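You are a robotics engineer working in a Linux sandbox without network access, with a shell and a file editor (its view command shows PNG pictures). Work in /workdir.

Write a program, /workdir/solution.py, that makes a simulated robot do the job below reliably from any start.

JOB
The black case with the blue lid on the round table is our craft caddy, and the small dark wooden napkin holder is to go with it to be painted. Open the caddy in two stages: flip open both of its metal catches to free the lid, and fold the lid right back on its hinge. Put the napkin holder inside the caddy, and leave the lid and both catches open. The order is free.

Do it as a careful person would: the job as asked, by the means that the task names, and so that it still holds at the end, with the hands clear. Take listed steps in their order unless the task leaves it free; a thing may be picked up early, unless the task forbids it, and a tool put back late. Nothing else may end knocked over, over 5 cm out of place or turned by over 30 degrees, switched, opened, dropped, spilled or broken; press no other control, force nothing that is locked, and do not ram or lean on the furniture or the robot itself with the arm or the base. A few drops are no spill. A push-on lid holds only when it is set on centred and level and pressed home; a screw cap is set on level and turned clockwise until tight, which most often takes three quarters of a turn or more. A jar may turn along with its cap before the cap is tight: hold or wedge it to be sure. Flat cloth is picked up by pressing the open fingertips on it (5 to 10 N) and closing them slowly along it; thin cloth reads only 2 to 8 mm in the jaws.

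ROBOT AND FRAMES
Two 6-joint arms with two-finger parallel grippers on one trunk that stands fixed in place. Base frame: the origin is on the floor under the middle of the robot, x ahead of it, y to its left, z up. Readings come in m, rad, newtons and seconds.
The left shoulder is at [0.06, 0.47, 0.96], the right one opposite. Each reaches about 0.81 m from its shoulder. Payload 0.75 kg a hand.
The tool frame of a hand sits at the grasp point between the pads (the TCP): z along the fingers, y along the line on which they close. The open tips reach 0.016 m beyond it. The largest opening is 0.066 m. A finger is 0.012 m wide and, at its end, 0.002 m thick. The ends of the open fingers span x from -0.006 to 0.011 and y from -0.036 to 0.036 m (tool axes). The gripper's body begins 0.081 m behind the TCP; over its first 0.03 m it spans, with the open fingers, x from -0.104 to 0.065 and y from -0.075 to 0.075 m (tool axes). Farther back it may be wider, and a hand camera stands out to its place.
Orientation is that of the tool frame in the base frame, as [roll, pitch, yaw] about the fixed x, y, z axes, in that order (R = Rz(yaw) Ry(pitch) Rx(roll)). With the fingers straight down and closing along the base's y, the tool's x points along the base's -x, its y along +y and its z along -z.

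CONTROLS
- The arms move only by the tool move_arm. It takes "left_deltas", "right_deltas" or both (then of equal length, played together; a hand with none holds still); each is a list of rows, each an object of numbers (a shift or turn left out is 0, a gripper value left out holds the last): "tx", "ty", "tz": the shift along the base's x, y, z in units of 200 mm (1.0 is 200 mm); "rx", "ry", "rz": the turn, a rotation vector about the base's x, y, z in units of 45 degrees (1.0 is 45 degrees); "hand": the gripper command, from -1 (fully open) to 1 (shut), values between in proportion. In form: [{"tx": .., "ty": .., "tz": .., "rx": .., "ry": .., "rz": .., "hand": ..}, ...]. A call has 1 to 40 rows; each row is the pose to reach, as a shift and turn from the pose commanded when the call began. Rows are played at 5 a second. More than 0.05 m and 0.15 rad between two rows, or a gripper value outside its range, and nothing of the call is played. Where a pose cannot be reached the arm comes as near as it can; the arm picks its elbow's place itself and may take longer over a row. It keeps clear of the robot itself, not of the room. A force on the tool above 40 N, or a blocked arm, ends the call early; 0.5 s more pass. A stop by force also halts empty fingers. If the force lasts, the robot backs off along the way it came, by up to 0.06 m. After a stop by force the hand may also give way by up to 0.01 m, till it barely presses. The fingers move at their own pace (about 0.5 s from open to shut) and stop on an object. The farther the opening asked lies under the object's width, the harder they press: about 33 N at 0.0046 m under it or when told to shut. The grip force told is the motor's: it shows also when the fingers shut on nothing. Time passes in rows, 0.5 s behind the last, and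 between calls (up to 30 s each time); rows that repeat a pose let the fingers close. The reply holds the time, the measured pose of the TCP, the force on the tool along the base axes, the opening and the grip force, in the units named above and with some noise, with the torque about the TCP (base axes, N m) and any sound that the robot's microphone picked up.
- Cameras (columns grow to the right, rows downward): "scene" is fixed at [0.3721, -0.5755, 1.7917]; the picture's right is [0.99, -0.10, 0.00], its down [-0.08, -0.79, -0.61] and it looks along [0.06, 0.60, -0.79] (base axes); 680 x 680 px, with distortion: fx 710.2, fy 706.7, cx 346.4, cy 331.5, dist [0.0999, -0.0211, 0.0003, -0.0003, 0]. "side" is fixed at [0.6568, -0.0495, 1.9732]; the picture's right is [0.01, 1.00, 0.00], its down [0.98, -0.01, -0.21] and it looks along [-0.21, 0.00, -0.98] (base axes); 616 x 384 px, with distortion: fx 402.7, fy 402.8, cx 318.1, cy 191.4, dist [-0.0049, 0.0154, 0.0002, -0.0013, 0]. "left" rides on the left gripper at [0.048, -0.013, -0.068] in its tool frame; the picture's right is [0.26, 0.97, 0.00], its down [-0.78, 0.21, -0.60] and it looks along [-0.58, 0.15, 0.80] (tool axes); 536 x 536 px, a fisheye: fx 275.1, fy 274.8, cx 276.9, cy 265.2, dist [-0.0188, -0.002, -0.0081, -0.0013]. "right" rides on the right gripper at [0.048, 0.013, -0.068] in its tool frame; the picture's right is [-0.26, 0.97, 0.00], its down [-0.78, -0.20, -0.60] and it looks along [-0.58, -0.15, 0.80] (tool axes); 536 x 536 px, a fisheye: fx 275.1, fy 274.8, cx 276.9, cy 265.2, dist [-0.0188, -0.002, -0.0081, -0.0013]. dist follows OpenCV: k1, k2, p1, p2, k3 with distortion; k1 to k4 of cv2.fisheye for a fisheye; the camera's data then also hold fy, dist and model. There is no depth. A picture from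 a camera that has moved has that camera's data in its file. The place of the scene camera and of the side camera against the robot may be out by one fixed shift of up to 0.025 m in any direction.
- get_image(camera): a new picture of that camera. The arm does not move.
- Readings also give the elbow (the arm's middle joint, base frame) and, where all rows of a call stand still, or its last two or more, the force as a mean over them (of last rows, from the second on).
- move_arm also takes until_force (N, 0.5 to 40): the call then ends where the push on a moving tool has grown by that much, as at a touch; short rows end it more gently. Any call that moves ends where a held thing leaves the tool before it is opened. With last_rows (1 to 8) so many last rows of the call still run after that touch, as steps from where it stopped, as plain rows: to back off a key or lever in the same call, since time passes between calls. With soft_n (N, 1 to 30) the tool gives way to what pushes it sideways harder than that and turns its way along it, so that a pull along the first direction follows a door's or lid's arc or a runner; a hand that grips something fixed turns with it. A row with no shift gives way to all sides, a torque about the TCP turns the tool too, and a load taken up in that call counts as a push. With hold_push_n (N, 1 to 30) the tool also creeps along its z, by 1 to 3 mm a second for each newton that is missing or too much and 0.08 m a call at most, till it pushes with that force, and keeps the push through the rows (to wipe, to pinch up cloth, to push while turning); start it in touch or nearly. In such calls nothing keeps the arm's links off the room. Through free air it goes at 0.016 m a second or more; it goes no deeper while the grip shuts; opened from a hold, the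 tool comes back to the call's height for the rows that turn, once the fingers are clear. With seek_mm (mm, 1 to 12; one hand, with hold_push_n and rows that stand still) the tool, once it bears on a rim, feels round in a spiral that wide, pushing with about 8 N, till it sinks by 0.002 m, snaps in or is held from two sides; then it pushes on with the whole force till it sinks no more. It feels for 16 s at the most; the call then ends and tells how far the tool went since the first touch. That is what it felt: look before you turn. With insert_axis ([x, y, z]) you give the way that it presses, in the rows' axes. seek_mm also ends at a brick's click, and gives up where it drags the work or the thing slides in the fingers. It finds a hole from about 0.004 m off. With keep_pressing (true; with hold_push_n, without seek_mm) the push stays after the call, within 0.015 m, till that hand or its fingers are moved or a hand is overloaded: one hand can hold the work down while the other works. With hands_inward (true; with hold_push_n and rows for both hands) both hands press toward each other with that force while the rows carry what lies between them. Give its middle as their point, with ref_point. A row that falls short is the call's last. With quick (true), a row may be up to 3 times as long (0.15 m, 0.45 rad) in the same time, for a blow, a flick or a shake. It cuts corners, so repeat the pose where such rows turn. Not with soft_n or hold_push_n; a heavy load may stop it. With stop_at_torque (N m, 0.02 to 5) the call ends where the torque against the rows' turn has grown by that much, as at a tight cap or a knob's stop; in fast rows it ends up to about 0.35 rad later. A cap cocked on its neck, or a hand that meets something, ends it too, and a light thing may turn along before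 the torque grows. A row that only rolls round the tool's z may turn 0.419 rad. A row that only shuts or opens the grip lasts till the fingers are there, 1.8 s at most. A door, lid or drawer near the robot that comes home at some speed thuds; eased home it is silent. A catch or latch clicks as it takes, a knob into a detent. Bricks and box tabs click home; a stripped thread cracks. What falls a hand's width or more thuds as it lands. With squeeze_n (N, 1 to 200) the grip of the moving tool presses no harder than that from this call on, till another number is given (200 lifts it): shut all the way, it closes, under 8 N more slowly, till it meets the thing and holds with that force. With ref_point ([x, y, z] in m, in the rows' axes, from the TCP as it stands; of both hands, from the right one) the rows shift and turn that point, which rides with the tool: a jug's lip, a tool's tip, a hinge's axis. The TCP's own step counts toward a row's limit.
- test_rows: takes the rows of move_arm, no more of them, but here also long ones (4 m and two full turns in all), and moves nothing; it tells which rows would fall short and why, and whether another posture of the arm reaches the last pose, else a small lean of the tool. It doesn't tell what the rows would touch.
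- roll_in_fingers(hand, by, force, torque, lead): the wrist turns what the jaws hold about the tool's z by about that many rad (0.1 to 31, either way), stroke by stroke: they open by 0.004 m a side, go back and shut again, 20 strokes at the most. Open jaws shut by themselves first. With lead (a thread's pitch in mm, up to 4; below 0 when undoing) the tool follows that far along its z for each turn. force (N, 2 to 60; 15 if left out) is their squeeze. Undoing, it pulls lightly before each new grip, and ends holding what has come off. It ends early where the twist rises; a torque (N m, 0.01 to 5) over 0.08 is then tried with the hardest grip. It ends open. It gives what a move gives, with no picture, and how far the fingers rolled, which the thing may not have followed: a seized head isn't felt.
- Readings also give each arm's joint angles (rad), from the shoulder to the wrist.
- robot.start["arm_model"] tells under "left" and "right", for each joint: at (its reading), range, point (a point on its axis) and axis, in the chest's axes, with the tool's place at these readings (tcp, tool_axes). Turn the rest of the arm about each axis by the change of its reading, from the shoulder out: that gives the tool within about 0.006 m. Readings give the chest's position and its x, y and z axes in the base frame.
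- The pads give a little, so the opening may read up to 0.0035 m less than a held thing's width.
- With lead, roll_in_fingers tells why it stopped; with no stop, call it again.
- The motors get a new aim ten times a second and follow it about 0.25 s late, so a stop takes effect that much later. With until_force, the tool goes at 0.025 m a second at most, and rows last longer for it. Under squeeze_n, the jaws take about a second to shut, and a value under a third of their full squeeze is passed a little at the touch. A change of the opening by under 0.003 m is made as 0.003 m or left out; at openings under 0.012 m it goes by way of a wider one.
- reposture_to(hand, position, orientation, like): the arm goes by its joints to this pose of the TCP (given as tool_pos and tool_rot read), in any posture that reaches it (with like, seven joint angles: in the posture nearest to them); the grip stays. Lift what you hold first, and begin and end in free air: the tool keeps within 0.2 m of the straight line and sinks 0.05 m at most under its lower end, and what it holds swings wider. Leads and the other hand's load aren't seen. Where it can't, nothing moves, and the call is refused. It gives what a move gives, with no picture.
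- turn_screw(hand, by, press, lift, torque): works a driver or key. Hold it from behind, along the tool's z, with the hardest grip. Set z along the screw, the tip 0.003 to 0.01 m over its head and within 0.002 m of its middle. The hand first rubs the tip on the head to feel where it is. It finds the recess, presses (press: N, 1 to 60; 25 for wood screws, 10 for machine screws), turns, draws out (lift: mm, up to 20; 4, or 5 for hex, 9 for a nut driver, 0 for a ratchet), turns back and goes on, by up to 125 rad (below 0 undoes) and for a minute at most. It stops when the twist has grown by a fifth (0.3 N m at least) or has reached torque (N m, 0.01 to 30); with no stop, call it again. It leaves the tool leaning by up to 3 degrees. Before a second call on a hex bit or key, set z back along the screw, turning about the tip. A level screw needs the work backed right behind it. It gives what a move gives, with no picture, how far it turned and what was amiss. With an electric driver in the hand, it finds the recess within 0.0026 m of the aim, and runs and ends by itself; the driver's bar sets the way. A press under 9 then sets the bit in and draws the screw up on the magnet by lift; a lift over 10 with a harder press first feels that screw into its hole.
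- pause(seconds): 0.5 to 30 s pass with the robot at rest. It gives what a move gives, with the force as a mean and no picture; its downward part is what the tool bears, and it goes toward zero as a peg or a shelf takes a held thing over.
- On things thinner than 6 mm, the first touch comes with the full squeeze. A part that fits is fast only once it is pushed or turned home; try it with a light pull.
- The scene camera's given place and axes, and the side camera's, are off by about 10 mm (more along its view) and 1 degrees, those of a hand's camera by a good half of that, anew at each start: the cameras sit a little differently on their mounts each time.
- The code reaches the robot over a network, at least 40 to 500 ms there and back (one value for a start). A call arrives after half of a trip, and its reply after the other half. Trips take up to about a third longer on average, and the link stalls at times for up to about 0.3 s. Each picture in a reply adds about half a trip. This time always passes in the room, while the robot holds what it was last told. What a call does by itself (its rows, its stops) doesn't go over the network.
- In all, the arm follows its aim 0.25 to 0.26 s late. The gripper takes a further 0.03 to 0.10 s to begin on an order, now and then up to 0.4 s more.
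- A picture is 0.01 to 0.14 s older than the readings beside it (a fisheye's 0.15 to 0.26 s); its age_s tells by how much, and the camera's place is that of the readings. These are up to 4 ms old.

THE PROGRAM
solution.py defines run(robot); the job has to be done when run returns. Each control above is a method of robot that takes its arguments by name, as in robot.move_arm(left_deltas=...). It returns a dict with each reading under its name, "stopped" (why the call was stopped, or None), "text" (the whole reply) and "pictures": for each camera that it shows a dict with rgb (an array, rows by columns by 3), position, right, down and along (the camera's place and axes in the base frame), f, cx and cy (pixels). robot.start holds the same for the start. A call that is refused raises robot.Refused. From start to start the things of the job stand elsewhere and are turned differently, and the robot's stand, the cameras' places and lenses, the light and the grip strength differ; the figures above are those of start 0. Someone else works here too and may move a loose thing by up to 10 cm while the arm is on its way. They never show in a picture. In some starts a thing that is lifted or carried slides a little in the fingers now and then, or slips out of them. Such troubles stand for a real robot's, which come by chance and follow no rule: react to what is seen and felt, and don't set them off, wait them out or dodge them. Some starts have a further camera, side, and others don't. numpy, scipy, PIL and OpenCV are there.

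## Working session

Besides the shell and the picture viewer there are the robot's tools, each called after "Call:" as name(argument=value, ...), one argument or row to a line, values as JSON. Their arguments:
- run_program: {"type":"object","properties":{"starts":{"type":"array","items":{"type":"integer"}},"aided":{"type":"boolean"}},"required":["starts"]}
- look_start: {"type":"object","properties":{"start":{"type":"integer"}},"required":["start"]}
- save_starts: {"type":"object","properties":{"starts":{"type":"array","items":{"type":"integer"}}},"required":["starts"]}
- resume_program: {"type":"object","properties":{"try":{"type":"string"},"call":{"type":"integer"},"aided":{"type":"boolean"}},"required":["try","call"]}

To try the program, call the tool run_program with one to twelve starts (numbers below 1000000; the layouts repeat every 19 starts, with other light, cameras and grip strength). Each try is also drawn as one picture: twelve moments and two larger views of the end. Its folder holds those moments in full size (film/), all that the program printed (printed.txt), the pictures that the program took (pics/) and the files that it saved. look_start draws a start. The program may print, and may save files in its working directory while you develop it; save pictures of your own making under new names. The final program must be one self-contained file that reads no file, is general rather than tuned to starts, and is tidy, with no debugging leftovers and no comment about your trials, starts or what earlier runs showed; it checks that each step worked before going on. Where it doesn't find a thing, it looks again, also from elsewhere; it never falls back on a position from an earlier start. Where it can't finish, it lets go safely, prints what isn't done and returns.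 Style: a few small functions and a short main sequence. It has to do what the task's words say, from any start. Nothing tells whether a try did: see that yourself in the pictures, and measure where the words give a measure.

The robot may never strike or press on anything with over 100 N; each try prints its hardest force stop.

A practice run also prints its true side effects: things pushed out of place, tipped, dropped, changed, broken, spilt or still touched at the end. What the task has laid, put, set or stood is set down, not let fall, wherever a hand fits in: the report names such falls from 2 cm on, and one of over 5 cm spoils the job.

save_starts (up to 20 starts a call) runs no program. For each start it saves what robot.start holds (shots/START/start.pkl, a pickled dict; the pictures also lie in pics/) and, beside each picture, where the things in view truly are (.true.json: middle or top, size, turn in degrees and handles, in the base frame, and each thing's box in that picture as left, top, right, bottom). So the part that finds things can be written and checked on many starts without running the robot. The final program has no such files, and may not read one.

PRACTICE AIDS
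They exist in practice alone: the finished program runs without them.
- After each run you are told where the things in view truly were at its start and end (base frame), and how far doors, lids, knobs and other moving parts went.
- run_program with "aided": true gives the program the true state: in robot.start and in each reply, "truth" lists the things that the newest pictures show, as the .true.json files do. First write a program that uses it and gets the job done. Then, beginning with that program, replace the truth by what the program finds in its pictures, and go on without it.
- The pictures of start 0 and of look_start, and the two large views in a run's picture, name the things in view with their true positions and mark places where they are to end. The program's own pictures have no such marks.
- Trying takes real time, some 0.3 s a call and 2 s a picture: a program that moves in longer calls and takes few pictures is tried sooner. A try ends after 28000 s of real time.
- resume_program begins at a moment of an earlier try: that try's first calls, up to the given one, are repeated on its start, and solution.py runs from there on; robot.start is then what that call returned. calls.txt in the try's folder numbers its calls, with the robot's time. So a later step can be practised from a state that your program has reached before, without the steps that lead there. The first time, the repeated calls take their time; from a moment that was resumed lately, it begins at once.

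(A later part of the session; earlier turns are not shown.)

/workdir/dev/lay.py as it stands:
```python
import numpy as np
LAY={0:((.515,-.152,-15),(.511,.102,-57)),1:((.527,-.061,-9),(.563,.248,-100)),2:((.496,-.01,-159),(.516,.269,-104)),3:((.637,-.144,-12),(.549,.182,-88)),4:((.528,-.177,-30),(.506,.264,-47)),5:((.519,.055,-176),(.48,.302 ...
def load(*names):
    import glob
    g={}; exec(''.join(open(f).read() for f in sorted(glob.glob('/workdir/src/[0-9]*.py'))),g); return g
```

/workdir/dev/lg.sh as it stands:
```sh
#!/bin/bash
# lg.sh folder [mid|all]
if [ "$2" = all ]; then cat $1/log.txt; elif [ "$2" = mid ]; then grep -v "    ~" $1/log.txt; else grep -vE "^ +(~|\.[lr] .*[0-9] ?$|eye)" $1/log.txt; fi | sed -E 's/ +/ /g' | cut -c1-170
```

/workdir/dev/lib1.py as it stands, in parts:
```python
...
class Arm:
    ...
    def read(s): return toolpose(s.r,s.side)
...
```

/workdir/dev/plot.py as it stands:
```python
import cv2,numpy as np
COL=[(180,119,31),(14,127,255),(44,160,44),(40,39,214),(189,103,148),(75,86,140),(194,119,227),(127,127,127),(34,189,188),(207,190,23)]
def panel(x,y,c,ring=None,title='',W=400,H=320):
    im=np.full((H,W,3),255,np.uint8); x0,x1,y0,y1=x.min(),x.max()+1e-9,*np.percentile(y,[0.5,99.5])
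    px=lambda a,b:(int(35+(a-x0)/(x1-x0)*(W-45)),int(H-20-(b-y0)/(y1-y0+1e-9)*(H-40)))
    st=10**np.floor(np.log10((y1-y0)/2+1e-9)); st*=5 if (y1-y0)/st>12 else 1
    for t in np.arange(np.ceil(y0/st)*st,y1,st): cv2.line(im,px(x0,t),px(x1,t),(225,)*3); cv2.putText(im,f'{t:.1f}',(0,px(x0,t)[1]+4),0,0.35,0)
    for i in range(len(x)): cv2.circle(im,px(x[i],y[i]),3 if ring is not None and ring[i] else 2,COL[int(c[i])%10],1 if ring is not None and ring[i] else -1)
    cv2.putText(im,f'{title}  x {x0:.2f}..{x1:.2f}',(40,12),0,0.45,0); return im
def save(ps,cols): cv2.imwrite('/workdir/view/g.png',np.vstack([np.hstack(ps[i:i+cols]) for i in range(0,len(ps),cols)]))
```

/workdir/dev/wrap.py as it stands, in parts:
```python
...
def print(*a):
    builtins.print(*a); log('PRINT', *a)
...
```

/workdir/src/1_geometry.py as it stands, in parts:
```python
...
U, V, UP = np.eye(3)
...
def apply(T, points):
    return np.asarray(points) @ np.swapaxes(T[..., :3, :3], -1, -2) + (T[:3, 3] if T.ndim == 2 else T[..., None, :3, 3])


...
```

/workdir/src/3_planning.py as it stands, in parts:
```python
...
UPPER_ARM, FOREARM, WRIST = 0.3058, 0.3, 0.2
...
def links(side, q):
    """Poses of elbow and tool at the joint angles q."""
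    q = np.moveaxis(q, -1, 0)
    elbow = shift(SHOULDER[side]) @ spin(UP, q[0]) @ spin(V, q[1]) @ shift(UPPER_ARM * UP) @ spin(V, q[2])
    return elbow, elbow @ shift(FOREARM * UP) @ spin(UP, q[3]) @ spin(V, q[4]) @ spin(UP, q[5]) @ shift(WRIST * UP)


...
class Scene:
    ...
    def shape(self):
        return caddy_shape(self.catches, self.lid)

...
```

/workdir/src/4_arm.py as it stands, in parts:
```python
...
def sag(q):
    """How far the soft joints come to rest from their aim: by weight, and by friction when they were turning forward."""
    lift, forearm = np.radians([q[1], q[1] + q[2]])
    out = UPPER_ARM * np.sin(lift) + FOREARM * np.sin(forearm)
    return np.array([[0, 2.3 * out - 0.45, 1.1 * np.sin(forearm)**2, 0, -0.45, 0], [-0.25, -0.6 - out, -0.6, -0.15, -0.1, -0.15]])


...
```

```bash
cd /workdir && dev/lg.sh runs/021_start14 all | grep -v "pick " | sed -n '/== slide_caddy #94/,/lid 105/p' | cut -c1-130; grep -n "" runs/021_start14/calls.txt | sed -n '112,122p' | cut -c1-120
```

```text
== slide_caddy #94
 plan the caddy's handle left cost 3.5 z [ 0.53 -0.34 -0.77] d0.570
 ~route r legs 1 gap min 121 ends 121 309
 .r #95 n12 tip[-255 -396 452] F[ 7 1 13] w65.8 d0.523 
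 ~err [-2 1 -3] [ 0. 0.8 -0.9 -0.2 0.7 0.1] [ 0.2 -0. 0.2 0.1 -0.3 -0.1]
 ~route l legs 1 gap min 53 ends 87 53
 .l #96 n31 tip[-81 23 251] F[-2 4 0] w65.8 d0.565 
 ~err [-1 -3 2] [-0.1 0.6 -0.5 -0. 0.6 -0.1] [-0.1 0.2 0.4 -0. -0.1 -0.1]
 register l #98 m0.91 off[-1.5 1.4 -1.7] z[-0.7 0.1 0.5 1.1 1. 0.2]
 .l #99 n3 tip[-54 12 213] F[-11 18 -6] w49.9 d0.566 
 ~err [1 2 0] [-0.2 0.7 -0.8 -0. 0.7 0. ] [-0. 0.3 0.7 -0.1 -0.2 -0. ]
 .l #100 n2 tip[-54 10 213] F[-11 22 -8] w49.9 d0.568 
 ~err [ 2 0 -1] [-0.1 0.5 -0.5 -0.1 0.5 -0.1] [ 0.1 0.1 0.3 -0. 0. -0.1]
 .l #101 n5 tip[-37 -4 193] F[-14 19 2] w49.9 d0.574 
 ~err [-2 -1 12] [-0. 0.6 -0.4 -0.1 0.4 -0. ] [ 0. 0.2 0.3 -0. -0.1 -0.1]
 pressed 4 above 10.3 tip[-37 -4 193] F[-14 19 2];
 .l #102 n3 tip[-34 -5 189] F[-6 6 4] w21.6 d0.574 
 .l #103 n16 tip[-22 106 188] F[ 9 -18 3] w21.8 d0.477 
 ~err [-4 -5 -1] [-0. 0.6 -0.4 -0.1 0.4 -0. ] [ 0. 0.2 0.3 -0. -0.1 -0.1]
 .l #104 n3 tip[-17 110 191] F[ 6 -10 1] w49.7 d0.476 
 .l #105 n4 tip[-42 138 238] F[ 12 -12 2] w49.9 d0.468 
 ~err [ 0 -1 1] [-0. 0.6 -0.4 -0.1 0.4 -0. ] [ 0. 0.2 0.3 -0. -0.1 -0.1]
 track m0.83 (0.469,0.060,-6) away 32 TRUE 95 95 -0 too[0.477, 0.059, 0.891]-6.0/0 nap[0.573, 0.325, 0.867]-168.0/0
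 plan the lid left cost 0.6 z [ 0.53 -0.18 -0.83] d0.530
 ~route l legs 2 gap min 49 ends 49 60
 .l #107 n5 tip[-63 21 267] F[-9 12 -8] w49.9 d0.488 
 ~err [-1 -1 1] [-0. 0.6 -0.4 -0.1 0.4 -0. ] [ 0. 0.2 0.3 -0. -0.1 -0.1]
 .l #108 n37 tip[-39 13 254] F[-2 4 1] w65.8 d0.535 
 ~err [1 0 1] [-0. 0.6 -0.4 -0.1 0.4 -0. ] [ 0. 0.2 0.3 -0. -0.1 -0.1]
 register l #110 m0.76 off[-0.4 1.7 -0.7] z[-0.7 0.1 0.5 1.1 1.1 0.2]
== swing_by_handle #110
 .l #111 n3 tip[-16 6 221] F[ 1 -4 6] w49.9 d0.532 
 ~err [0 1 5] [-0. 0.7 -0.7 -0.1 0.6 -0. ] [ 0. 0.3 0.6 0. 0.1 -0.1]
 .l #112 n2 tip[-14 6 216] F[ 1 -3 6] w49.9 d0.531 
 ~err [1 0 0] [-0. 0.5 -0.8 -0. 0.7 -0. ] [ 0. 0.1 0.5 0. -0. -0.1]
 .l #113 n6 tip[ 5 -3 186] F[-14 13 1] w49.9 d0.534 
 ~err [-1 -1 5] [-0. 0.5 -0.7 0.1 0.6 -0.2] [ 0. 0.1 0.5 -0.1 0. -0. ]
 pressed 4 above 4.1 tip[ 5 -3 186] F[-14 13 1];
 .l #114 n3 tip[ 6 -3 183] F[-11 11 1] w22.1 d0.533 
 .l #115 n22 tip[ 7 190 232] F[-4 4 20] w22.1 d0.403 
 ~err [ 3 4 23] [-0. 0.5 -0.7 0.1 0.6 -0.2] [ 0. 0.1 0.5 -0.1 0. -0. ]
 .l #116 n3 tip[ 8 193 231] F[3 1 0] w49.9 d0.404 
 .l #117 n3 tip[-12 238 212] F[16 1 -4] w49.9 d0.379 
 ~err [ 4 4 -6] [-0. 0.5 -0.7 0.1 0.6 -0.2] [ 0. 0.1 0.5 -0.1 0. -0. ]
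 ~route l legs 3 gap min 33 ends 33 75
 .l #118 n5 tip[-38 247 211] F[14 0 -4] w50.2 d0.349 
 ~err [ 2 1 -2] [-0. 0.5 -0.7 0.1 0.6 -0.2] [ 0. 0.1 0.5 -0.1 0. -0. ]
 .l #119 n37 tip[-235 387 452] F[ 1 1 -9] w66.0 d0.515 
 ~err [ 1 1 -4] [-0. 0.5 -0.7 0.1 0.6 -0.2] [ 0. 0.1 0.5 -0.1 0. -0. ]
 lid 105.0 TRUE 95 95 105 too[0.481, 0.099, 0.891]-7.0/0 nap[0.573, 0.325, 0.867]-168.0/0
112:112 224.8 s move_arm
113:113 226.6 s move_arm
114:114 228.2 s move_arm
115:115 233.2 s move_arm
116:116 234.7 s move_arm
117:117 236.1 s move_arm
118:118 237.9 s move_arm
119:119 246.0 s move_arm
120:120 246.1 s get_image
121:121 246.3 s get_image
122:122 246.9 s get_image
```

```bash
cd /workdir/dev && cat > s1.py <<'E'
from lay import *; globals().update(load()); import pickle,glob,sys
np.set_printoptions(precision=2,suppress=True,linewidth=200)
from plot import *
D=[]
for n,f in enumerate(sorted(sum([glob.glob(f'/workdir/runs/{a}_*/sag.pkl') for a in sys.argv[1:]],[]))):
    last={}
    for side,who,qa,qr,qg,way,known,ld in pickle.load(open(f,'rb')):
        if side in last and who=='settle' and known: D.append((n,side=='left',*qa,*qr,*(qr-last[side]),*way,ld))
        last[side]=qr
D=np.array(D); qa,qr,dq,way=D[:,2:8],D[:,8:14],D[:,14:20],D[:,20:26]; e=qr-qa
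s1=np.sin(np.radians(qr[:,1])); s2=np.sin(np.radians(qr[:,1]+qr[:,2])); out=UPPER_ARM*s1+FOREARM*s2
T=np.array([links('left',q)[1] for q in qr]); rad=np.stack([np.cos(np.radians(qr[:,0])),np.sin(np.radians(qr[:,0]))],1); hz=(T[:,:2,2]*rad).sum(1)
X=[qr[:,0],out+0.1*hz,qr[:,2],qr[:,3],qr[:,4],qr[:,5]]
ps=[]
for j in range(6):
    big=abs(dq[:,j])>0.6
    ps+=[panel(X[j][big],e[big,j],D[big,0],way[big,j]>0,f'j{j} big; ring=way+'),panel(np.clip(dq[:,j],-2,2),e[:,j],D[:,0],way[:,j]>0,'vs last change')]
save(ps,4)
E
python s1.py 021; grep -h renew ../runs/021_*/log.txt | head -8; grep -n imwrite plot.py
```

```text
    ~renew [ 3  0 -5]
    ~renew [ 0  0 -2]
    ~renew [ 4  0 -5]
    ~renew [-2  0 -4]
    ~renew [ 2  0 -6]
    ~renew [-1 -2 -2]
    ~renew [ 3  0 -5]
    ~renew [-1 -2 -2]
10:def save(ps,cols): cv2.imwrite('/workdir/view/g.png',np.vstack([np.hstack(ps[i:i+cols]) for i in range(0,len(ps),cols)]))
```

View /workdir/view/g.png

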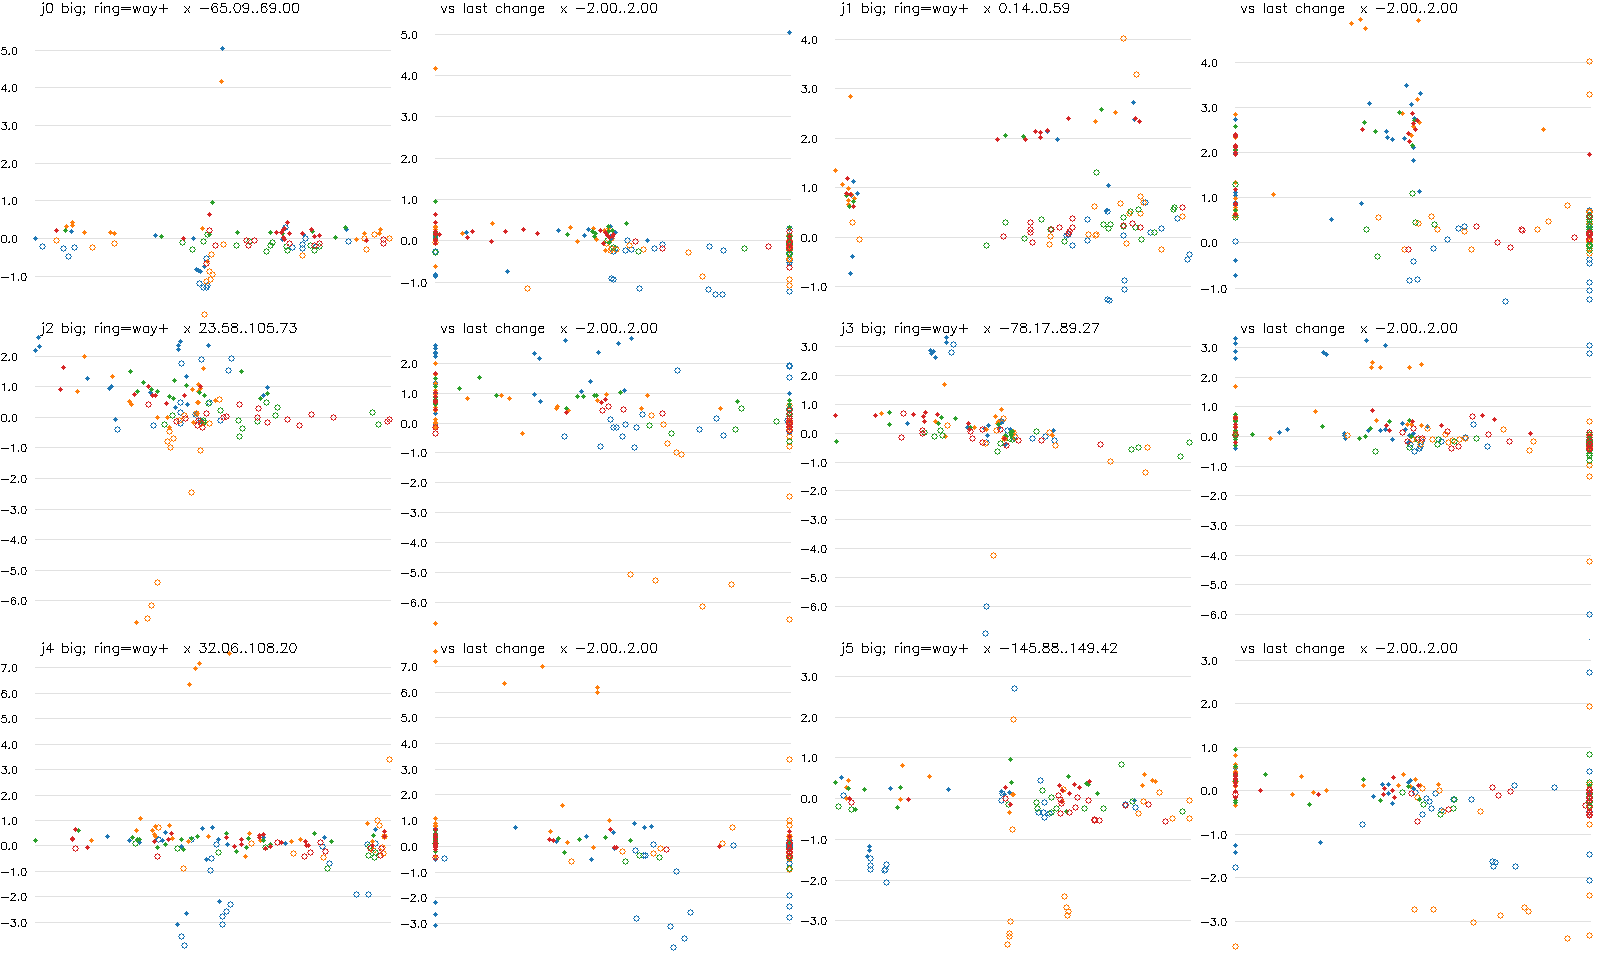

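```bash
cd /workdir/dev && cat > s2.py <<'E'
from lay import *; globals().update(load()); import pickle,glob,sys
np.set_printoptions(precision=1,suppress=True,linewidth=200)
D=pickle.load(open(f'/workdir/runs/{sys.argv[1]}/sag.pkl','rb'))
for i,(side,who,qa,qr,qg,way,known,ld) in enumerate(D):
    if side[0]==sys.argv[2] and int(sys.argv[3])<=i<int(sys.argv[4]): print(i,who[:7],'aim',qa.round().astype(int),'e',qr-qa)
E
python s2.py 021_start2 r 0 200 | sed -E 's/ +/ /g'; python s2.py 021_start14 r 0 45 | sed -E 's/ +/ /g'
```

```text
2 travel aim [15 6 68 9 87 54] e [ 0.2 -0.1 0.6 -0.8 0.2 0.1]
3 settle aim [ 36 26 54 23 54 136] e [-0.5 0.7 0. 0. 1.1 -0.5]
4 settle aim [ 59 26 58 -26 61 44] e [ 0. 2.5 0.1 -0.1 0.3 0.2]
5 settle aim [ 57 32 57 -25 58 43] e [-0. 0.5 0.4 0.2 0.4 -0.1]
6 press aim [ 55 37 55 -25 54 43] e [0.1 0.4 0.7 0.1 0.4 0.1]
7 press aim [ 55 37 57 -26 53 44] e [ 0.1 0.4 -0.5 0.2 0.7 -0.2]
8 slide_c aim [ 61 39 53 -28 58 49] e [-1.3 0.1 1. -0.6 -0. 0.6]
9 slide_c aim [ 64 30 55 -28 65 49] e [-0.4 2.7 -0.5 0.4 0.1 -0.3]
10 travel aim [ 38 10 58 -16 81 29] e [ 0.1 1.8 -0.3 0.2 0.1 -0.2]
11 settle aim [ 1 -21 62 1 105 0] e [-0.6 1. -0.2 0.5 -0.2 -0.3]
24 settle aim [ 69 33 45 -13 69 -135] e [0. 0.5 0.4 0.2 0.4 0.5]
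25 settle aim [ 65 35 55 -12 57 -137] e [ 0.2 0.8 -0.8 0.1 0.8 0.3]
26 settle aim [ 65 33 56 -12 57 -137] e [ 0.3 2.7 -1. -0.1 1. 0.3]
27 settle aim [ 65 33 56 -12 57 -137] e [ 0.3 2.9 -0.7 -0.1 0.6 0.1]
28 settle aim [ 65 32 55 -12 58 -137] e [ 0.2 3.2 -0.3 -0.1 0.7 0.1]
29 press aim [ 65 35 61 -13 51 -135] e [ 0.1 -0.4 -0.6 0. 0.3 -0.1]
30 release aim [ 69 33 45 -13 69 -135] e [-0.2 1.4 0.3 0.4 0. -0.3]
31 settle aim [ 69 34 45 -13 69 -135] e [-0.2 0.4 0.9 0.4 -0.6 -0.2]
32 settle aim [ 65 35 55 -12 57 -137] e [ 0.1 0.5 -0.4 -0.1 0.5 0. ]
33 press aim [ 65 36 61 -13 51 -134] e [-0.1 -1.3 -0.8 0.1 0.1 -0.6]
34 release aim [ 69 34 43 -13 70 -135] e [ 0.2 -2.8 7.4 -1.4 -6.7 1.6]
35 settle aim [ 1 -21 62 1 105 0] e [ 4.2 2.8 -2.5 -4.2 3.4 1.9]
44 settle aim [ 63 30 54 -28 66 48] e [ 0.1 4. -6.7 1.7 7.6 -2.4]
45 settle aim [ 59 33 56 -30 60 49] e [ 0.1 3.3 -6.6 2.3 7.2 -2.7]
46 settle aim [ 61 32 57 -30 60 50] e [-0.3 4.9 -6.2 2.5 7. -2.9]
47 settle aim [ 61 31 57 -30 59 51] e [-0.2 4.9 -5.4 2.3 6.3 -2.8]
48 settle aim [ 61 31 58 -30 59 52] e [-0.2 4.9 -5.3 2.3 6.2 -2.7]
49 settle aim [ 61 30 58 -30 59 52] e [-0.2 4.8 -5.1 2.4 6. -2.7]
50 press aim [ 58 39 56 -30 55 49] e [ 0.8 1.2 -5. 1.6 6.2 -1.2]
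51 press aim [ 58 35 57 -27 54 52] e [-0.2 4.3 -4.3 1.8 5.3 -2.3]
52 swing_b aim [ 12 27 93 91 61 -34] e [-1.3 -0.4 -4.1 -3.8 2.2 4.2]
53 swing_b aim [ 4 20 97 90 68 -35] e [ 0.2 2. -0.8 -1.8 -0.4 -0.8]
54 travel aim [ 1 24 92 84 72 -32] e [ 0.2 0.2 0.1 -1.2 -0.2 -1.2]
55 settle aim [ 1 -23 60 -1 105 2] e [-1.1 1.3 -0.2 0.4 0.8 -3.3]
56 settle aim [ 2 -19 64 2 102 3] e [-0.9 -0. -0.2 -0.2 0.9 -3. ]
57 settle aim [ 1 -21 61 0 104 1] e [-2. 1.1 0.1 0.8 1. -3.6]
58 settle aim [ 2 -19 63 1 103 3] e [-1.1 0.3 -1.1 -0.1 1.6 -3.4]
0 travel aim [ 0 -13 71 0 107 0] e [ 0.2 0.8 0.4 -0.2 0.2 -0.1]
1 settle aim [ 0 -19 61 0 104 0] e [-0.7 1.1 0.1 0.4 0.7 -0.8]
15 settle aim [36 41 34 -8 71 -7] e [-0.3 0.1 1.3 0.2 0.3 0.2]
16 settle aim [36 38 34 -8 72 -7] e [-0.3 2.5 1.4 0.1 -0.4 -0.1]
17 settle aim [37 54 22 -6 70 -6] e [-0.1 -0.4 2.3 -0.3 -0.5 0.1]
18 press aim [37 49 34 -7 61 -5] e [-0.2 1.1 -0.5 -0.2 0.1 -0.2]
19 release aim [ 35 40 32 -5 74 -10] e [-0.3 3.1 -0.4 0.3 -0.2 -0.2]
20 settle aim [35 40 31 -5 73 -9] e [-0. 2.8 -0.4 0.5 0.7 -0.2]
21 settle aim [36 54 22 -6 69 -7] e [-0.1 -0.4 2.6 0.3 -0.5 -0.1]
22 settle aim [36 54 21 -6 71 -7] e [ 0. -0.1 2.2 -0.3 -1. 0.1]
23 settle aim [36 51 24 -5 71 -7] e [ 0. 3.1 -0.5 -0.5 0. 0.2]
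24 settle aim [36 51 24 -5 70 -7] e [ 0.1 3.3 -0.8 -0. 0.9 -0.1]
25 settle aim [36 51 25 -6 69 -7] e [ 0.2 3.5 -0.8 -0.1 0.7 -0.1]
26 press aim [36 48 37 -6 60 -6] e [ 0.2 0.2 0.2 0.1 -0.5 -0.4]
27 release aim [ 34 39 33 -4 73 -10] e [-0. 1.9 1.5 0.1 -0.7 0. ]
28 settle aim [28 29 51 3 58 23] e [-0. 2.7 -0.3 0.1 0.3 -0.3]
29 settle aim [33 44 40 0 54 29] e [-0.2 0.4 1. 0.4 0.2 -0.5]
30 settle aim [33 41 43 0 55 29] e [-0.2 3.1 -0.4 0.2 0.1 -0.4]
31 fold_ca aim [30 39 51 1 49 26] e [ 0.1 2.6 -0.2 -0. 0.3 0.3]
32 fold_ca aim [29 40 53 2 48 24] e [ 0.1 0.9 0.3 0. -0.1 -0. ]
33 fold_ca aim [25 42 68 8 32 16] e [ 0.4 -1.3 -0.2 0.2 -0.1 0.3]
34 settle aim [29 30 49 2 58 24] e [ 0.3 2.4 0.8 -0.4 0.2 0.5]
35 settle aim [ 53 21 57 -16 96 -141] e [-0.1 2. 0.5 0.2 -0.7 0.5]
36 settle aim [ 52 27 63 -16 86 -139] e [ 0.2 -0.2 0.5 0.2 0.1 0.1]
37 settle aim [ 52 27 63 -17 86 -139] e [ 0.1 -0.4 1.1 0.2 -0.5 -0. ]
38 press aim [ 52 27 67 -17 82 -137] e [ 0.2 -1.1 0.1 -0.5 0.2 0.1]
39 press aim [ 52 28 68 -17 81 -137] e [ 0.3 -1.4 -0.3 -0.7 0.6 -0.1]
40 release aim [ 52 21 55 -17 97 -143] e [-0.1 2. 1.1 0.3 -0.4 0. ]
41 settle aim [36 17 58 6 94 28] e [ 0.1 2.1 -0.2 -0.1 0.3 -0.3]
42 settle aim [41 24 67 6 81 33] e [-0.2 0. -0.1 0. 0.3 -0.4]
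43 settle aim [42 21 67 6 81 33] e [-0.2 2.3 -0.1 -0.2 0.8 -0.2]
44 fold_ca aim [39 19 74 6 76 29] e [ 0.5 2.3 -0.6 -0.3 0.9 0.7]
```

```bash
cd /workdir && dev/lg.sh runs/021_start2 all | sed -n '/pressed 20/,+8p' | cut -c1-200; sed -n 67,72p runs/021_start2/calls.txt; cd dev; python s2.py 021_start14 l 0 200 | sed -E 's/ +/ /g' | head -24;  ./lg.sh ../runs/021_start14 mid | sed -n '/== slide_caddy #12/,/track/p'
```

```text
 pressed 20 above -0.8 tip[ 99 -78 181] F[ 0 5 23];
 .r #68 n9 tip[ 99 -79 183] F[2 4 2] w8.1 d0.524 
 .r #69 n6 tip[133 -90 262] F[ -5 -18 -10] w55.4 d0.548 
 ~err [-1 -3 5] [ 0. 1.1 -1. 0.1 0.5 -0. ] [ 0.1 -0.2 -0. -0.1 -0.3 0.1]
 .r #70 n3 tip[133 -90 261] F[ 4 11 8] w66.0 d0.548 
 track m0.76 (0.472,0.002,-162) away 31 TRUE 95 20 -0 too[0.469, 0.005, 0.891]-162.0/0 nap[0.516, 0.269, 0.867]-104.0/0
 register r #72 m0.86 off[-0.5 -2.2 -0.9] z[-0.1 0. 0.6 -1.2 -0.3 0.6]
 catches [95.0, 22.0]
== fold_catch #72 0.112
67 116.6 s move_arm
68 118.8 s move_arm
69 120.6 s move_arm
70 123.3 s move_arm
71 123.4 s get_image
72 123.8 s get_image
2 travel aim [ -8 6 70 -18 95 -40] e [-0.1 0. 0.1 0.7 0.2 -0.3]
3 settle aim [ -20 25 57 -44 73 -100] e [ 0.1 -0.1 1.3 0.3 0.1 0.3]
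4 settle aim [-54 14 76 21 52 104] e [-0.3 0. 1. -0.1 0.2 -0. ]
5 settle aim [-52 20 76 21 47 104] e [-0.5 0.4 0.7 0.3 0.4 -0.5]
6 settle aim [-52 18 76 21 47 104] e [-0.2 1.8 0.1 -0.1 0.5 -0.2]
7 settle aim [-52 18 77 21 47 104] e [ 0.3 2.1 -0.2 -0.3 0.4 0.2]
8 settle aim [-52 18 77 21 47 104] e [ 0.3 2.3 -0.1 -0.4 -0.1 0.2]
9 settle aim [-52 18 77 21 48 104] e [ 0.1 2.3 -0.1 -0.2 -0.2 0. ]
10 press aim [-50 25 75 21 43 104] e [-0.3 -0.3 0.2 -0.1 0.5 0.5]
11 slide_c aim [-63 50 32 24 64 99] e [ 1.2 0.2 1.1 0.9 0.1 -1.8]
12 slide_c aim [-65 41 36 25 69 98] e [ 0.5 2. 1. -0.7 -0.6 0.4]
13 travel aim [-38 16 47 14 83 59] e [ 0. 1.7 0.5 -0.1 -0.6 0.6]
14 settle aim [ 0 -20 62 -1 103 -1] e [-0.5 0.8 -0.1 0.2 0. 0.2]
49 settle aim [-65 38 42 26 67 96] e [-0. 0.7 -0.1 -0.2 0.7 -0.1]
50 settle aim [-62 43 41 25 64 97] e [-0.2 0.2 1.1 0.1 -0. -0.4]
51 settle aim [-63 43 40 25 64 97] e [ 0.2 0.4 1. -0.2 -0.4 -0.2]
52 press aim [-61 48 37 24 61 97] e [-0.5 -0.3 0.2 -0.1 0.7 0. ]
53 slide_c aim [-48 22 76 7 40 127] e [-0.8 2.1 0.1 -0.5 0.2 -0.7]
54 slide_c aim [-50 13 78 7 46 127] e [ 0.1 1.9 0.2 -0. -0.3 -0. ]
55 travel aim [-50 15 72 7 51 128] e [ 0.2 0.3 0.7 -0.3 -0.1 0.1]
56 settle aim [-51 26 56 15 65 -52] e [ 0.2 0.5 0.3 -0.2 0.2 0.2]
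57 settle aim [-50 30 57 15 60 -52] e [-0.2 0. 0.1 0. 0.5 0.1]
58 settle aim [-50 31 57 15 59 -52] e [-0.2 0.1 0.3 0.3 0.2 -0.3]
59 press aim [-49 35 56 15 55 -52] e [-0.5 -0.2 0.1 0.5 0.5 -0.5]
== slide_caddy #12
 plan the caddy's handle left cost 3.9 z [ 0.53 -0.34 -0.77] d0.577
 .l #14 n51 tip[-78 25 249] F[-8 11 -5] w66.0 d0.473 
 eye left [-1.9 -2.2 0.8] m0.88
 register l #16 m0.89 off[-0.5 1.2 -0.5] z[-0.7 0.1 0.3 0.9 1.2 0.3]
 .l #17 n3 tip[-56 8 213] F[-11 11 -4] w49.9 d0.476 
 .l #18 n2 tip[-53 10 213] F[ 2 -5 -1] w49.9 d0.476 
 .l #19 n2 tip[-53 9 213] F[ 11 -14 4] w49.9 d0.476 
 .l #20 n2 tip[-56 9 212] F[ 12 -13 2] w49.9 d0.475 
 .l #21 n2 tip[-56 11 213] F[ 9 -12 0] w49.9 d0.474 
 .l #22 n5 tip[-34 -5 193] F[-12 12 4] w49.9 d0.481 
 pressed 4 above 10.1 tip[-34 -5 193] F[-12 12 4];
 .l #23 n3 tip[-32 -5 188] F[-3 1 5] w21.6 d0.481 
 .l #24 n20 tip[ -65 -138 188] F[-9 27 -8] w21.8 d0.581 
 .l #25 n3 tip[ -73 -145 194] F[-10 25 -6] w49.7 d0.582 
 .l #26 n4 tip[-105 -121 239] F[ 13 -24 6] w49.9 d0.574 
 track m0.83 (0.465,-0.047,10) away 137 TRUE -0 -0 -0 too[0.474, -0.049, 0.891]11.0/0 nap[0.573, 0.325, 0.867]-168.0/0
```

```bash
cd /workdir && cat > solution.py <<'E'
import numpy as np
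def run(robot):
    r = robot.move_arm(right_deltas=[dict(hand=float(1 - 2 * o / 0.066)) for o in [*np.linspace(0, 0.055, 8)[1:], 0.055, 0.055]])
    print(r["stopped"], [k for k in r if not k.startswith(("left", "right"))])
    print("\n".join(l for l in r["text"].split("\n") if not l.startswith(("left_", "chest", "right_joint", "right_elbow"))))
E
```

```text
(no output)
```

Call:
resume_program(
  try="021_start2",
  call=67,
  aided=true,
)

```text
start 2: the program ran to its end; ended at 119 s after 1 calls; force stops 0; side effects: tool box right catch is still touched; picture: runs/022_start2/film.png
truly, at the start (base frame, m): left catch of the tool box middle [0.562, 0.134, 0.987], turned to -0.0 degrees (shut 0.0, open 95.0); right catch of the tool box middle [0.352, 0.055, 0.987], turned to -0.0 degrees (shut 0.0, open 95.0); tool box lid middle [0.496, -0.009, 0.997], turned to -0.0 degrees (shut 0.0, open 105.0); napkin holder middle [0.516, 0.269, 0.867], turned -104.0 degrees; tool box middle [0.496, -0.01, 0.891], turned -159.0 degrees; blue reel of thread middle [0.5, -0.378, 0.85], turned 90.0 degrees
truly, at the end (base frame, m): left catch of the tool box middle [0.525, 0.198, 0.93], turned to 95.0 degrees (shut 0.0, open 95.0); right catch of the tool box middle [0.327, 0.081, 0.987], turned to 0.0 degrees (shut 0.0, open 95.0); tool box lid middle [0.468, 0.009, 0.997], turned to -0.0 degrees (shut 0.0, open 105.0); napkin holder middle [0.516, 0.269, 0.867], turned -104.0 degrees; tool box middle [0.468, 0.008, 0.891], turned -162.0 degrees
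truly, parts that move: left catch of the tool box turns from 0 (shut) to 95 (open) degrees: -0 at the start, -0 to 95 on the way, 95 at the end; right catch of the tool box turns from 0 (shut) to 95 (open) degrees: -0 at the start, -0 to -0 on the way, 0 at the end; tool box lid turns from 0 (shut) to 105 (open) degrees: -0 at the start, -0 to -0 on the way, -0 at the end
None ['stopped', 'text', 'time', 'chest position', 'chest axes', 'truth', 'pictures']
time: 119.1
right_tool_pos: [0.3398, 0.0453, 1.0266]
right_tool_rot: [-2.876, -0.587, 0.363]
right_ft_force: [2.1, 4.8, 2.9]
right_mean force: [2.64, 4.33, 2.5]
right_ft_torque: [0.14, 0.03, 0.03]
right_width: 0.0078
right_grip_force: 0.1
right hand out of reach, approached as far as the arm can: row 1 (row 1: the arm can't take that pose from this posture; short by 0.0 m and 0.07 rad)
right joints allow a turn about the tool's z of: [5.411, -0.698]
```

```bash
cd /workdir && cat > solution.py <<'E'
import numpy as np
def show(r): print(r.get("stopped"), " | ".join(l for l in r["text"].split("\n") if not l.startswith(("left_", "chest", "right_elbow", "right_ft_t", "right_mean", "right_grip"))))
def run(robot):
    show(robot.start)
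    show(robot.test_rows(right_deltas=[dict(tx=0.0)]))
    show(robot.test_rows(right_deltas=[dict(hand=0.76)]))
    show(robot.move_arm(right_deltas=[dict(tx=0.0)]))
    show(robot.move_arm(right_deltas=[dict(tx=0.0)]))
    show(robot.move_arm(right_deltas=[dict(hand=0.76)]))
E
```

```text
(no output)
```

Call:
resume_program(
  try="021_start2",
  call=67,
)

```text
start 2: the program ran to its end; ended at 121 s after 5 calls; force stops 0; side effects: tool box right catch is still touched; picture: runs/023_start2/film.png
truly, at the start (base frame, m): left catch of the tool box middle [0.562, 0.134, 0.987], turned to -0.0 degrees (shut 0.0, open 95.0); right catch of the tool box middle [0.352, 0.055, 0.987], turned to -0.0 degrees (shut 0.0, open 95.0); tool box lid middle [0.496, -0.009, 0.997], turned to -0.0 degrees (shut 0.0, open 105.0); napkin holder middle [0.516, 0.269, 0.867], turned -104.0 degrees; tool box middle [0.496, -0.01, 0.891], turned -159.0 degrees; blue reel of thread middle [0.5, -0.378, 0.85], turned 90.0 degrees
truly, at the end (base frame, m): left catch of the tool box middle [0.525, 0.199, 0.93], turned to 95.0 degrees (shut 0.0, open 95.0); right catch of the tool box middle [0.327, 0.081, 0.987], turned to 0.0 degrees (shut 0.0, open 95.0); tool box lid middle [0.468, 0.009, 0.997], turned to -0.0 degrees (shut 0.0, open 105.0); napkin holder middle [0.516, 0.269, 0.867], turned -104.0 degrees; tool box middle [0.468, 0.008, 0.891], turned -162.0 degrees
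truly, parts that move: left catch of the tool box turns from 0 (shut) to 95 (open) degrees: -0 at the start, -0 to 95 on the way, 95 at the end; right catch of the tool box turns from 0 (shut) to 95 (open) degrees: -0 at the start, -0 to -0 on the way, 0 at the end; tool box lid turns from 0 (shut) to 105 (open) degrees: -0 at the start, -0 to -0 on the way, -0 at the end
None time: 116.6 | right_tool_pos: [0.3397, 0.0448, 1.0255] | right_tool_rot: [-2.873, -0.578, 0.36] | right_ft_force: [1.6, 5.6, 22.3] | right_width: 0.0 | right_joint angles: [1.134, 0.407, 0.0, 1.248, -0.234, 0.89, -2.356] | right joints allow a turn about the tool's z of: [5.411, -0.698]
None every row is in reach
None every row is in reach
None time: 117.6 | right_tool_pos: [0.3397, 0.0448, 1.0255] | right_tool_rot: [-2.873, -0.578, 0.36] | right_ft_force: [0.7, 5.4, 21.6] | right_width: 0.0 | right_joint angles: [1.134, 0.407, 0.0, 1.248, -0.234, 0.89, -2.356] | right joints allow a turn about the tool's z of: [5.411, -0.698]
None time: 118.3 | right_tool_pos: [0.3397, 0.0448, 1.0255] | right_tool_rot: [-2.873, -0.578, 0.36] | right_ft_force: [0.9, 5.3, 22.7] | right_width: 0.0 | right_joint angles: [1.134, 0.407, 0.0, 1.248, -0.234, 0.89, -2.356] | right joints allow a turn about the tool's z of: [5.411, -0.698]
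None time: 120.6 | right_tool_pos: [0.3399, 0.0453, 1.0266] | right_tool_rot: [-2.876, -0.588, 0.365] | right_ft_force: [2.9, 5.3, 2.7] | right_width: 0.0078 | right_joint angles: [1.136, 0.407, 0.0, 1.248, -0.243, 0.888, -2.354] | right hand out of reach, approached as far as the arm can: row 1 (row 1: the arm can't take that pose from this posture; short by 0.0 m and 0.07 rad) | right joints allow a turn about the tool's z of: [5.411, -0.698]
```

```bash
cd /workdir && cat > solution.py <<'E'
import numpy as np
def show(r): print(r.get("stopped"), " | ".join(l for l in r["text"].split("\n") if not l.startswith(("left_", "chest", "right_elbow", "right_ft_t", "right_mean", "right_joint", "right joints"))))
def run(robot):
    for o in (0.008, 0.014, 0.02, 0.03):
        show(robot.move_arm(right_deltas=[dict(tz=-0.005, hand=float(1 - 2 * o / 0.066))]))
    show(robot.move_arm(right_deltas=[dict(tz=-0.002 * (i + 1), hand=float(1 - 2 * o / 0.066)) for i, o in enumerate((0.04, 0.05, 0.055))]))
E
```

```text
(no output)
```

Call:
resume_program(
  try="021_start2",
  call=67,
)

```text
start 2: the program ran to its end; ended at 125 s after 5 calls; force stops 0; side effects: tool box lid is still touched; picture: runs/024_start2/film.png
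truly, at the start (base frame, m): left catch of the tool box middle [0.562, 0.134, 0.987], turned to -0.0 degrees (shut 0.0, open 95.0); right catch of the tool box middle [0.352, 0.055, 0.987], turned to -0.0 degrees (shut 0.0, open 95.0); tool box lid middle [0.496, -0.009, 0.997], turned to -0.0 degrees (shut 0.0, open 105.0); napkin holder middle [0.516, 0.269, 0.867], turned -104.0 degrees; tool box middle [0.496, -0.01, 0.891], turned -159.0 degrees; blue reel of thread middle [0.5, -0.378, 0.85], turned 90.0 degrees
truly, at the end (base frame, m): left catch of the tool box middle [0.524, 0.195, 0.93], turned to 95.0 degrees (shut 0.0, open 95.0); right catch of the tool box middle [0.321, 0.095, 0.983], turned to 22.7 degrees (shut 0.0, open 95.0); tool box lid middle [0.468, 0.005, 0.997], turned to -0.0 degrees (shut 0.0, open 105.0); napkin holder middle [0.516, 0.269, 0.867], turned -104.0 degrees; tool box middle [0.469, 0.004, 0.891], turned -162.0 degrees
truly, parts that move: left catch of the tool box turns from 0 (shut) to 95 (open) degrees: -0 at the start, -0 to 95 on the way, 95 at the end; right catch of the tool box turns from 0 (shut) to 95 (open) degrees: -0 at the start, -0 to 22.7 on the way, 22.7 at the end; tool box lid turns from 0 (shut) to 105 (open) degrees: -0 at the start, -0 to -0 on the way, -0 at the end
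None time: 119.1 | right_tool_pos: [0.3401, 0.0451, 1.0263] | right_tool_rot: [-2.873, -0.59, 0.359] | right_ft_force: [-2.0, -0.1, 17.4] | right_width: 0.0078 | right_grip_force: 0.1
None time: 121.3 | right_tool_pos: [0.3409, 0.045, 1.0266] | right_tool_rot: [-2.874, -0.592, 0.36] | right_ft_force: [1.1, 1.9, 19.4] | right_width: 0.0117 | right_grip_force: 0.1
None time: 122.1 | right_tool_pos: [0.3394, 0.0469, 1.0274] | right_tool_rot: [-2.869, -0.597, 0.359] | right_ft_force: [2.8, 6.4, 20.4] | right_width: 0.0185 | right_grip_force: 0.0
None time: 123.0 | right_tool_pos: [0.337, 0.0495, 1.0289] | right_tool_rot: [-2.857, -0.6, 0.363] | right_ft_force: [2.3, 11.9, 22.8] | right_width: 0.0291 | right_grip_force: 0.1
None time: 124.6 | right_tool_pos: [0.3318, 0.0537, 1.0313] | right_tool_rot: [-2.854, -0.609, 0.38] | right_ft_force: [-5.3, -1.1, 14.8] | right_width: 0.0533 | right_grip_force: 0.1
```

```bash
cd /workdir && for s in 2 14 3 9; do for n in $(grep -A1 -E "pressed (16|20)" runs/021_start$s/log.txt | grep -oE "#[0-9]+" | tr -d '#'); do echo "s$s #$n $(awk -v n=$n '$1==n-1{a=$2} $1==n{print $2-a}' runs/021_start$s/calls.txt) $(grep -E "\.[lr] #($((n-1))|$n) " runs/021_start$s/log.txt | grep -oE "F\[[^]]*\]" | tr -s ' \n' ' ') $(grep -A1 -E "\.[lr] #$((n+1)) " runs/021_start$s/log.txt | grep -oE "err \[[^]]*\]")"; done; done
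```

```text
s2 #31 3.8 F[ 15 -14 14] F[-2 5 4]  err [ 1 -3 -2]
s2 #57 4 F[ 1 6 18] F[1 3 2]  err [0 0 1]
s2 #68 2.2 F[ 0 5 23] F[2 4 2]  err [-1 -3  5]
s14 #36 4.4 F[11 6 10] F[ 4 -1 2]  err [-1  5 -2]
s14 #51 4 F[19 14 15] F[10 6 7]  err [-4 -4  0]
s14 #76 2.6 F[-2 3 25] F[ -7 -13 17]  err [ 0 -2  0]
s3 #28 3.8 F[ 4 5 19] F[-3 -4 16]  err [ 1  2 -6]
s3 #54 2.8 F[ 3 5 26] F[-5 -6 20]  err [1 1 3]
s9 #29 2.8 F[ 4 4 20] F[14 12 22]  err [ 2  0 -7]
s9 #68 2.8 F[ 0 -1 24] F[ 5 10 26]  err [2 1 3]
```

```bash
cd /workdir/dev && cat > s3.py <<'E'
exec(open('s1.py').read().split('ps=[]')[0])
from scipy.optimize import least_squares
ok=(abs(e[:,3])<1.3)&(abs(e[:,4])<1.3)&(abs(e[:,5])<1)&(abs(e[:,0])<0.6)
def drop(q):
    z=np.array([apply(T,-0.09*UP)[2] for T in links('left',q+np.eye(7,6,-1))[1]]); return -(z[1:]-z[0])*57.3
L=np.array([drop(q) for q in qr])
for j in range(6):
    m=ok&(abs(dq[:,j])>0.6)&(abs(way[:,j])==1); w=way[m,j]; l=L[m,j]
    for A,name in ((np.c_[l,w],'l w'),(np.c_[l,w,w*abs(l)],'l w w|l|'),(np.c_[l,w,w*abs(l),w*0+1],'+1')):
        s=least_squares(lambda x:A@x-e[m,j],np.zeros(A.shape[1]),loss='soft_l1',f_scale=0.1)
        print(j,name,m.sum(),s.x,f'{1.48*np.median(abs(s.fun)):.2f}')
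E
python s3.py 021
```

```text
0 l w 85 [ 0.   -0.16] 0.12
0 l w w|l| 85 [ 0.   -0.16  0.  ] 0.12
0 +1 85 [ 0.   -0.16  0.   -0.  ] 0.12
1 l w 88 [ 2.57 -1.  ] 0.23
1 l w w|l| 88 [ 2.71 -0.06 -2.17] 0.23
1 +1 88 [ 3.4  -0.29 -1.72 -0.32] 0.23
2 l w 98 [ 1.28 -0.45] 0.30
2 l w w|l| 98 [ 1.24 -0.12 -1.04] 0.30
2 +1 98 [ 0.31 -0.06 -1.26  0.3 ] 0.29
3 l w 74 [ 4.26 -0.15] 0.19
3 l w w|l| 74 [ 3.82 -0.08 -2.2 ] 0.18
3 +1 74 [ 3.8  -0.08 -2.26  0.  ] 0.18
4 l w 105 [ 2.55 -0.19] 0.22
4 l w w|l| 105 [ 2.48 -0.17 -0.54] 0.22
4 +1 105 [ 2.92 -0.19 -0.23 -0.03] 0.24
5 l w 87 [ 0.  -0.2] 0.22
5 l w w|l| 87 [ 0.  -0.2  0. ] 0.22
5 +1 87 [ 0.   -0.2   0.    0.03] 0.23
```

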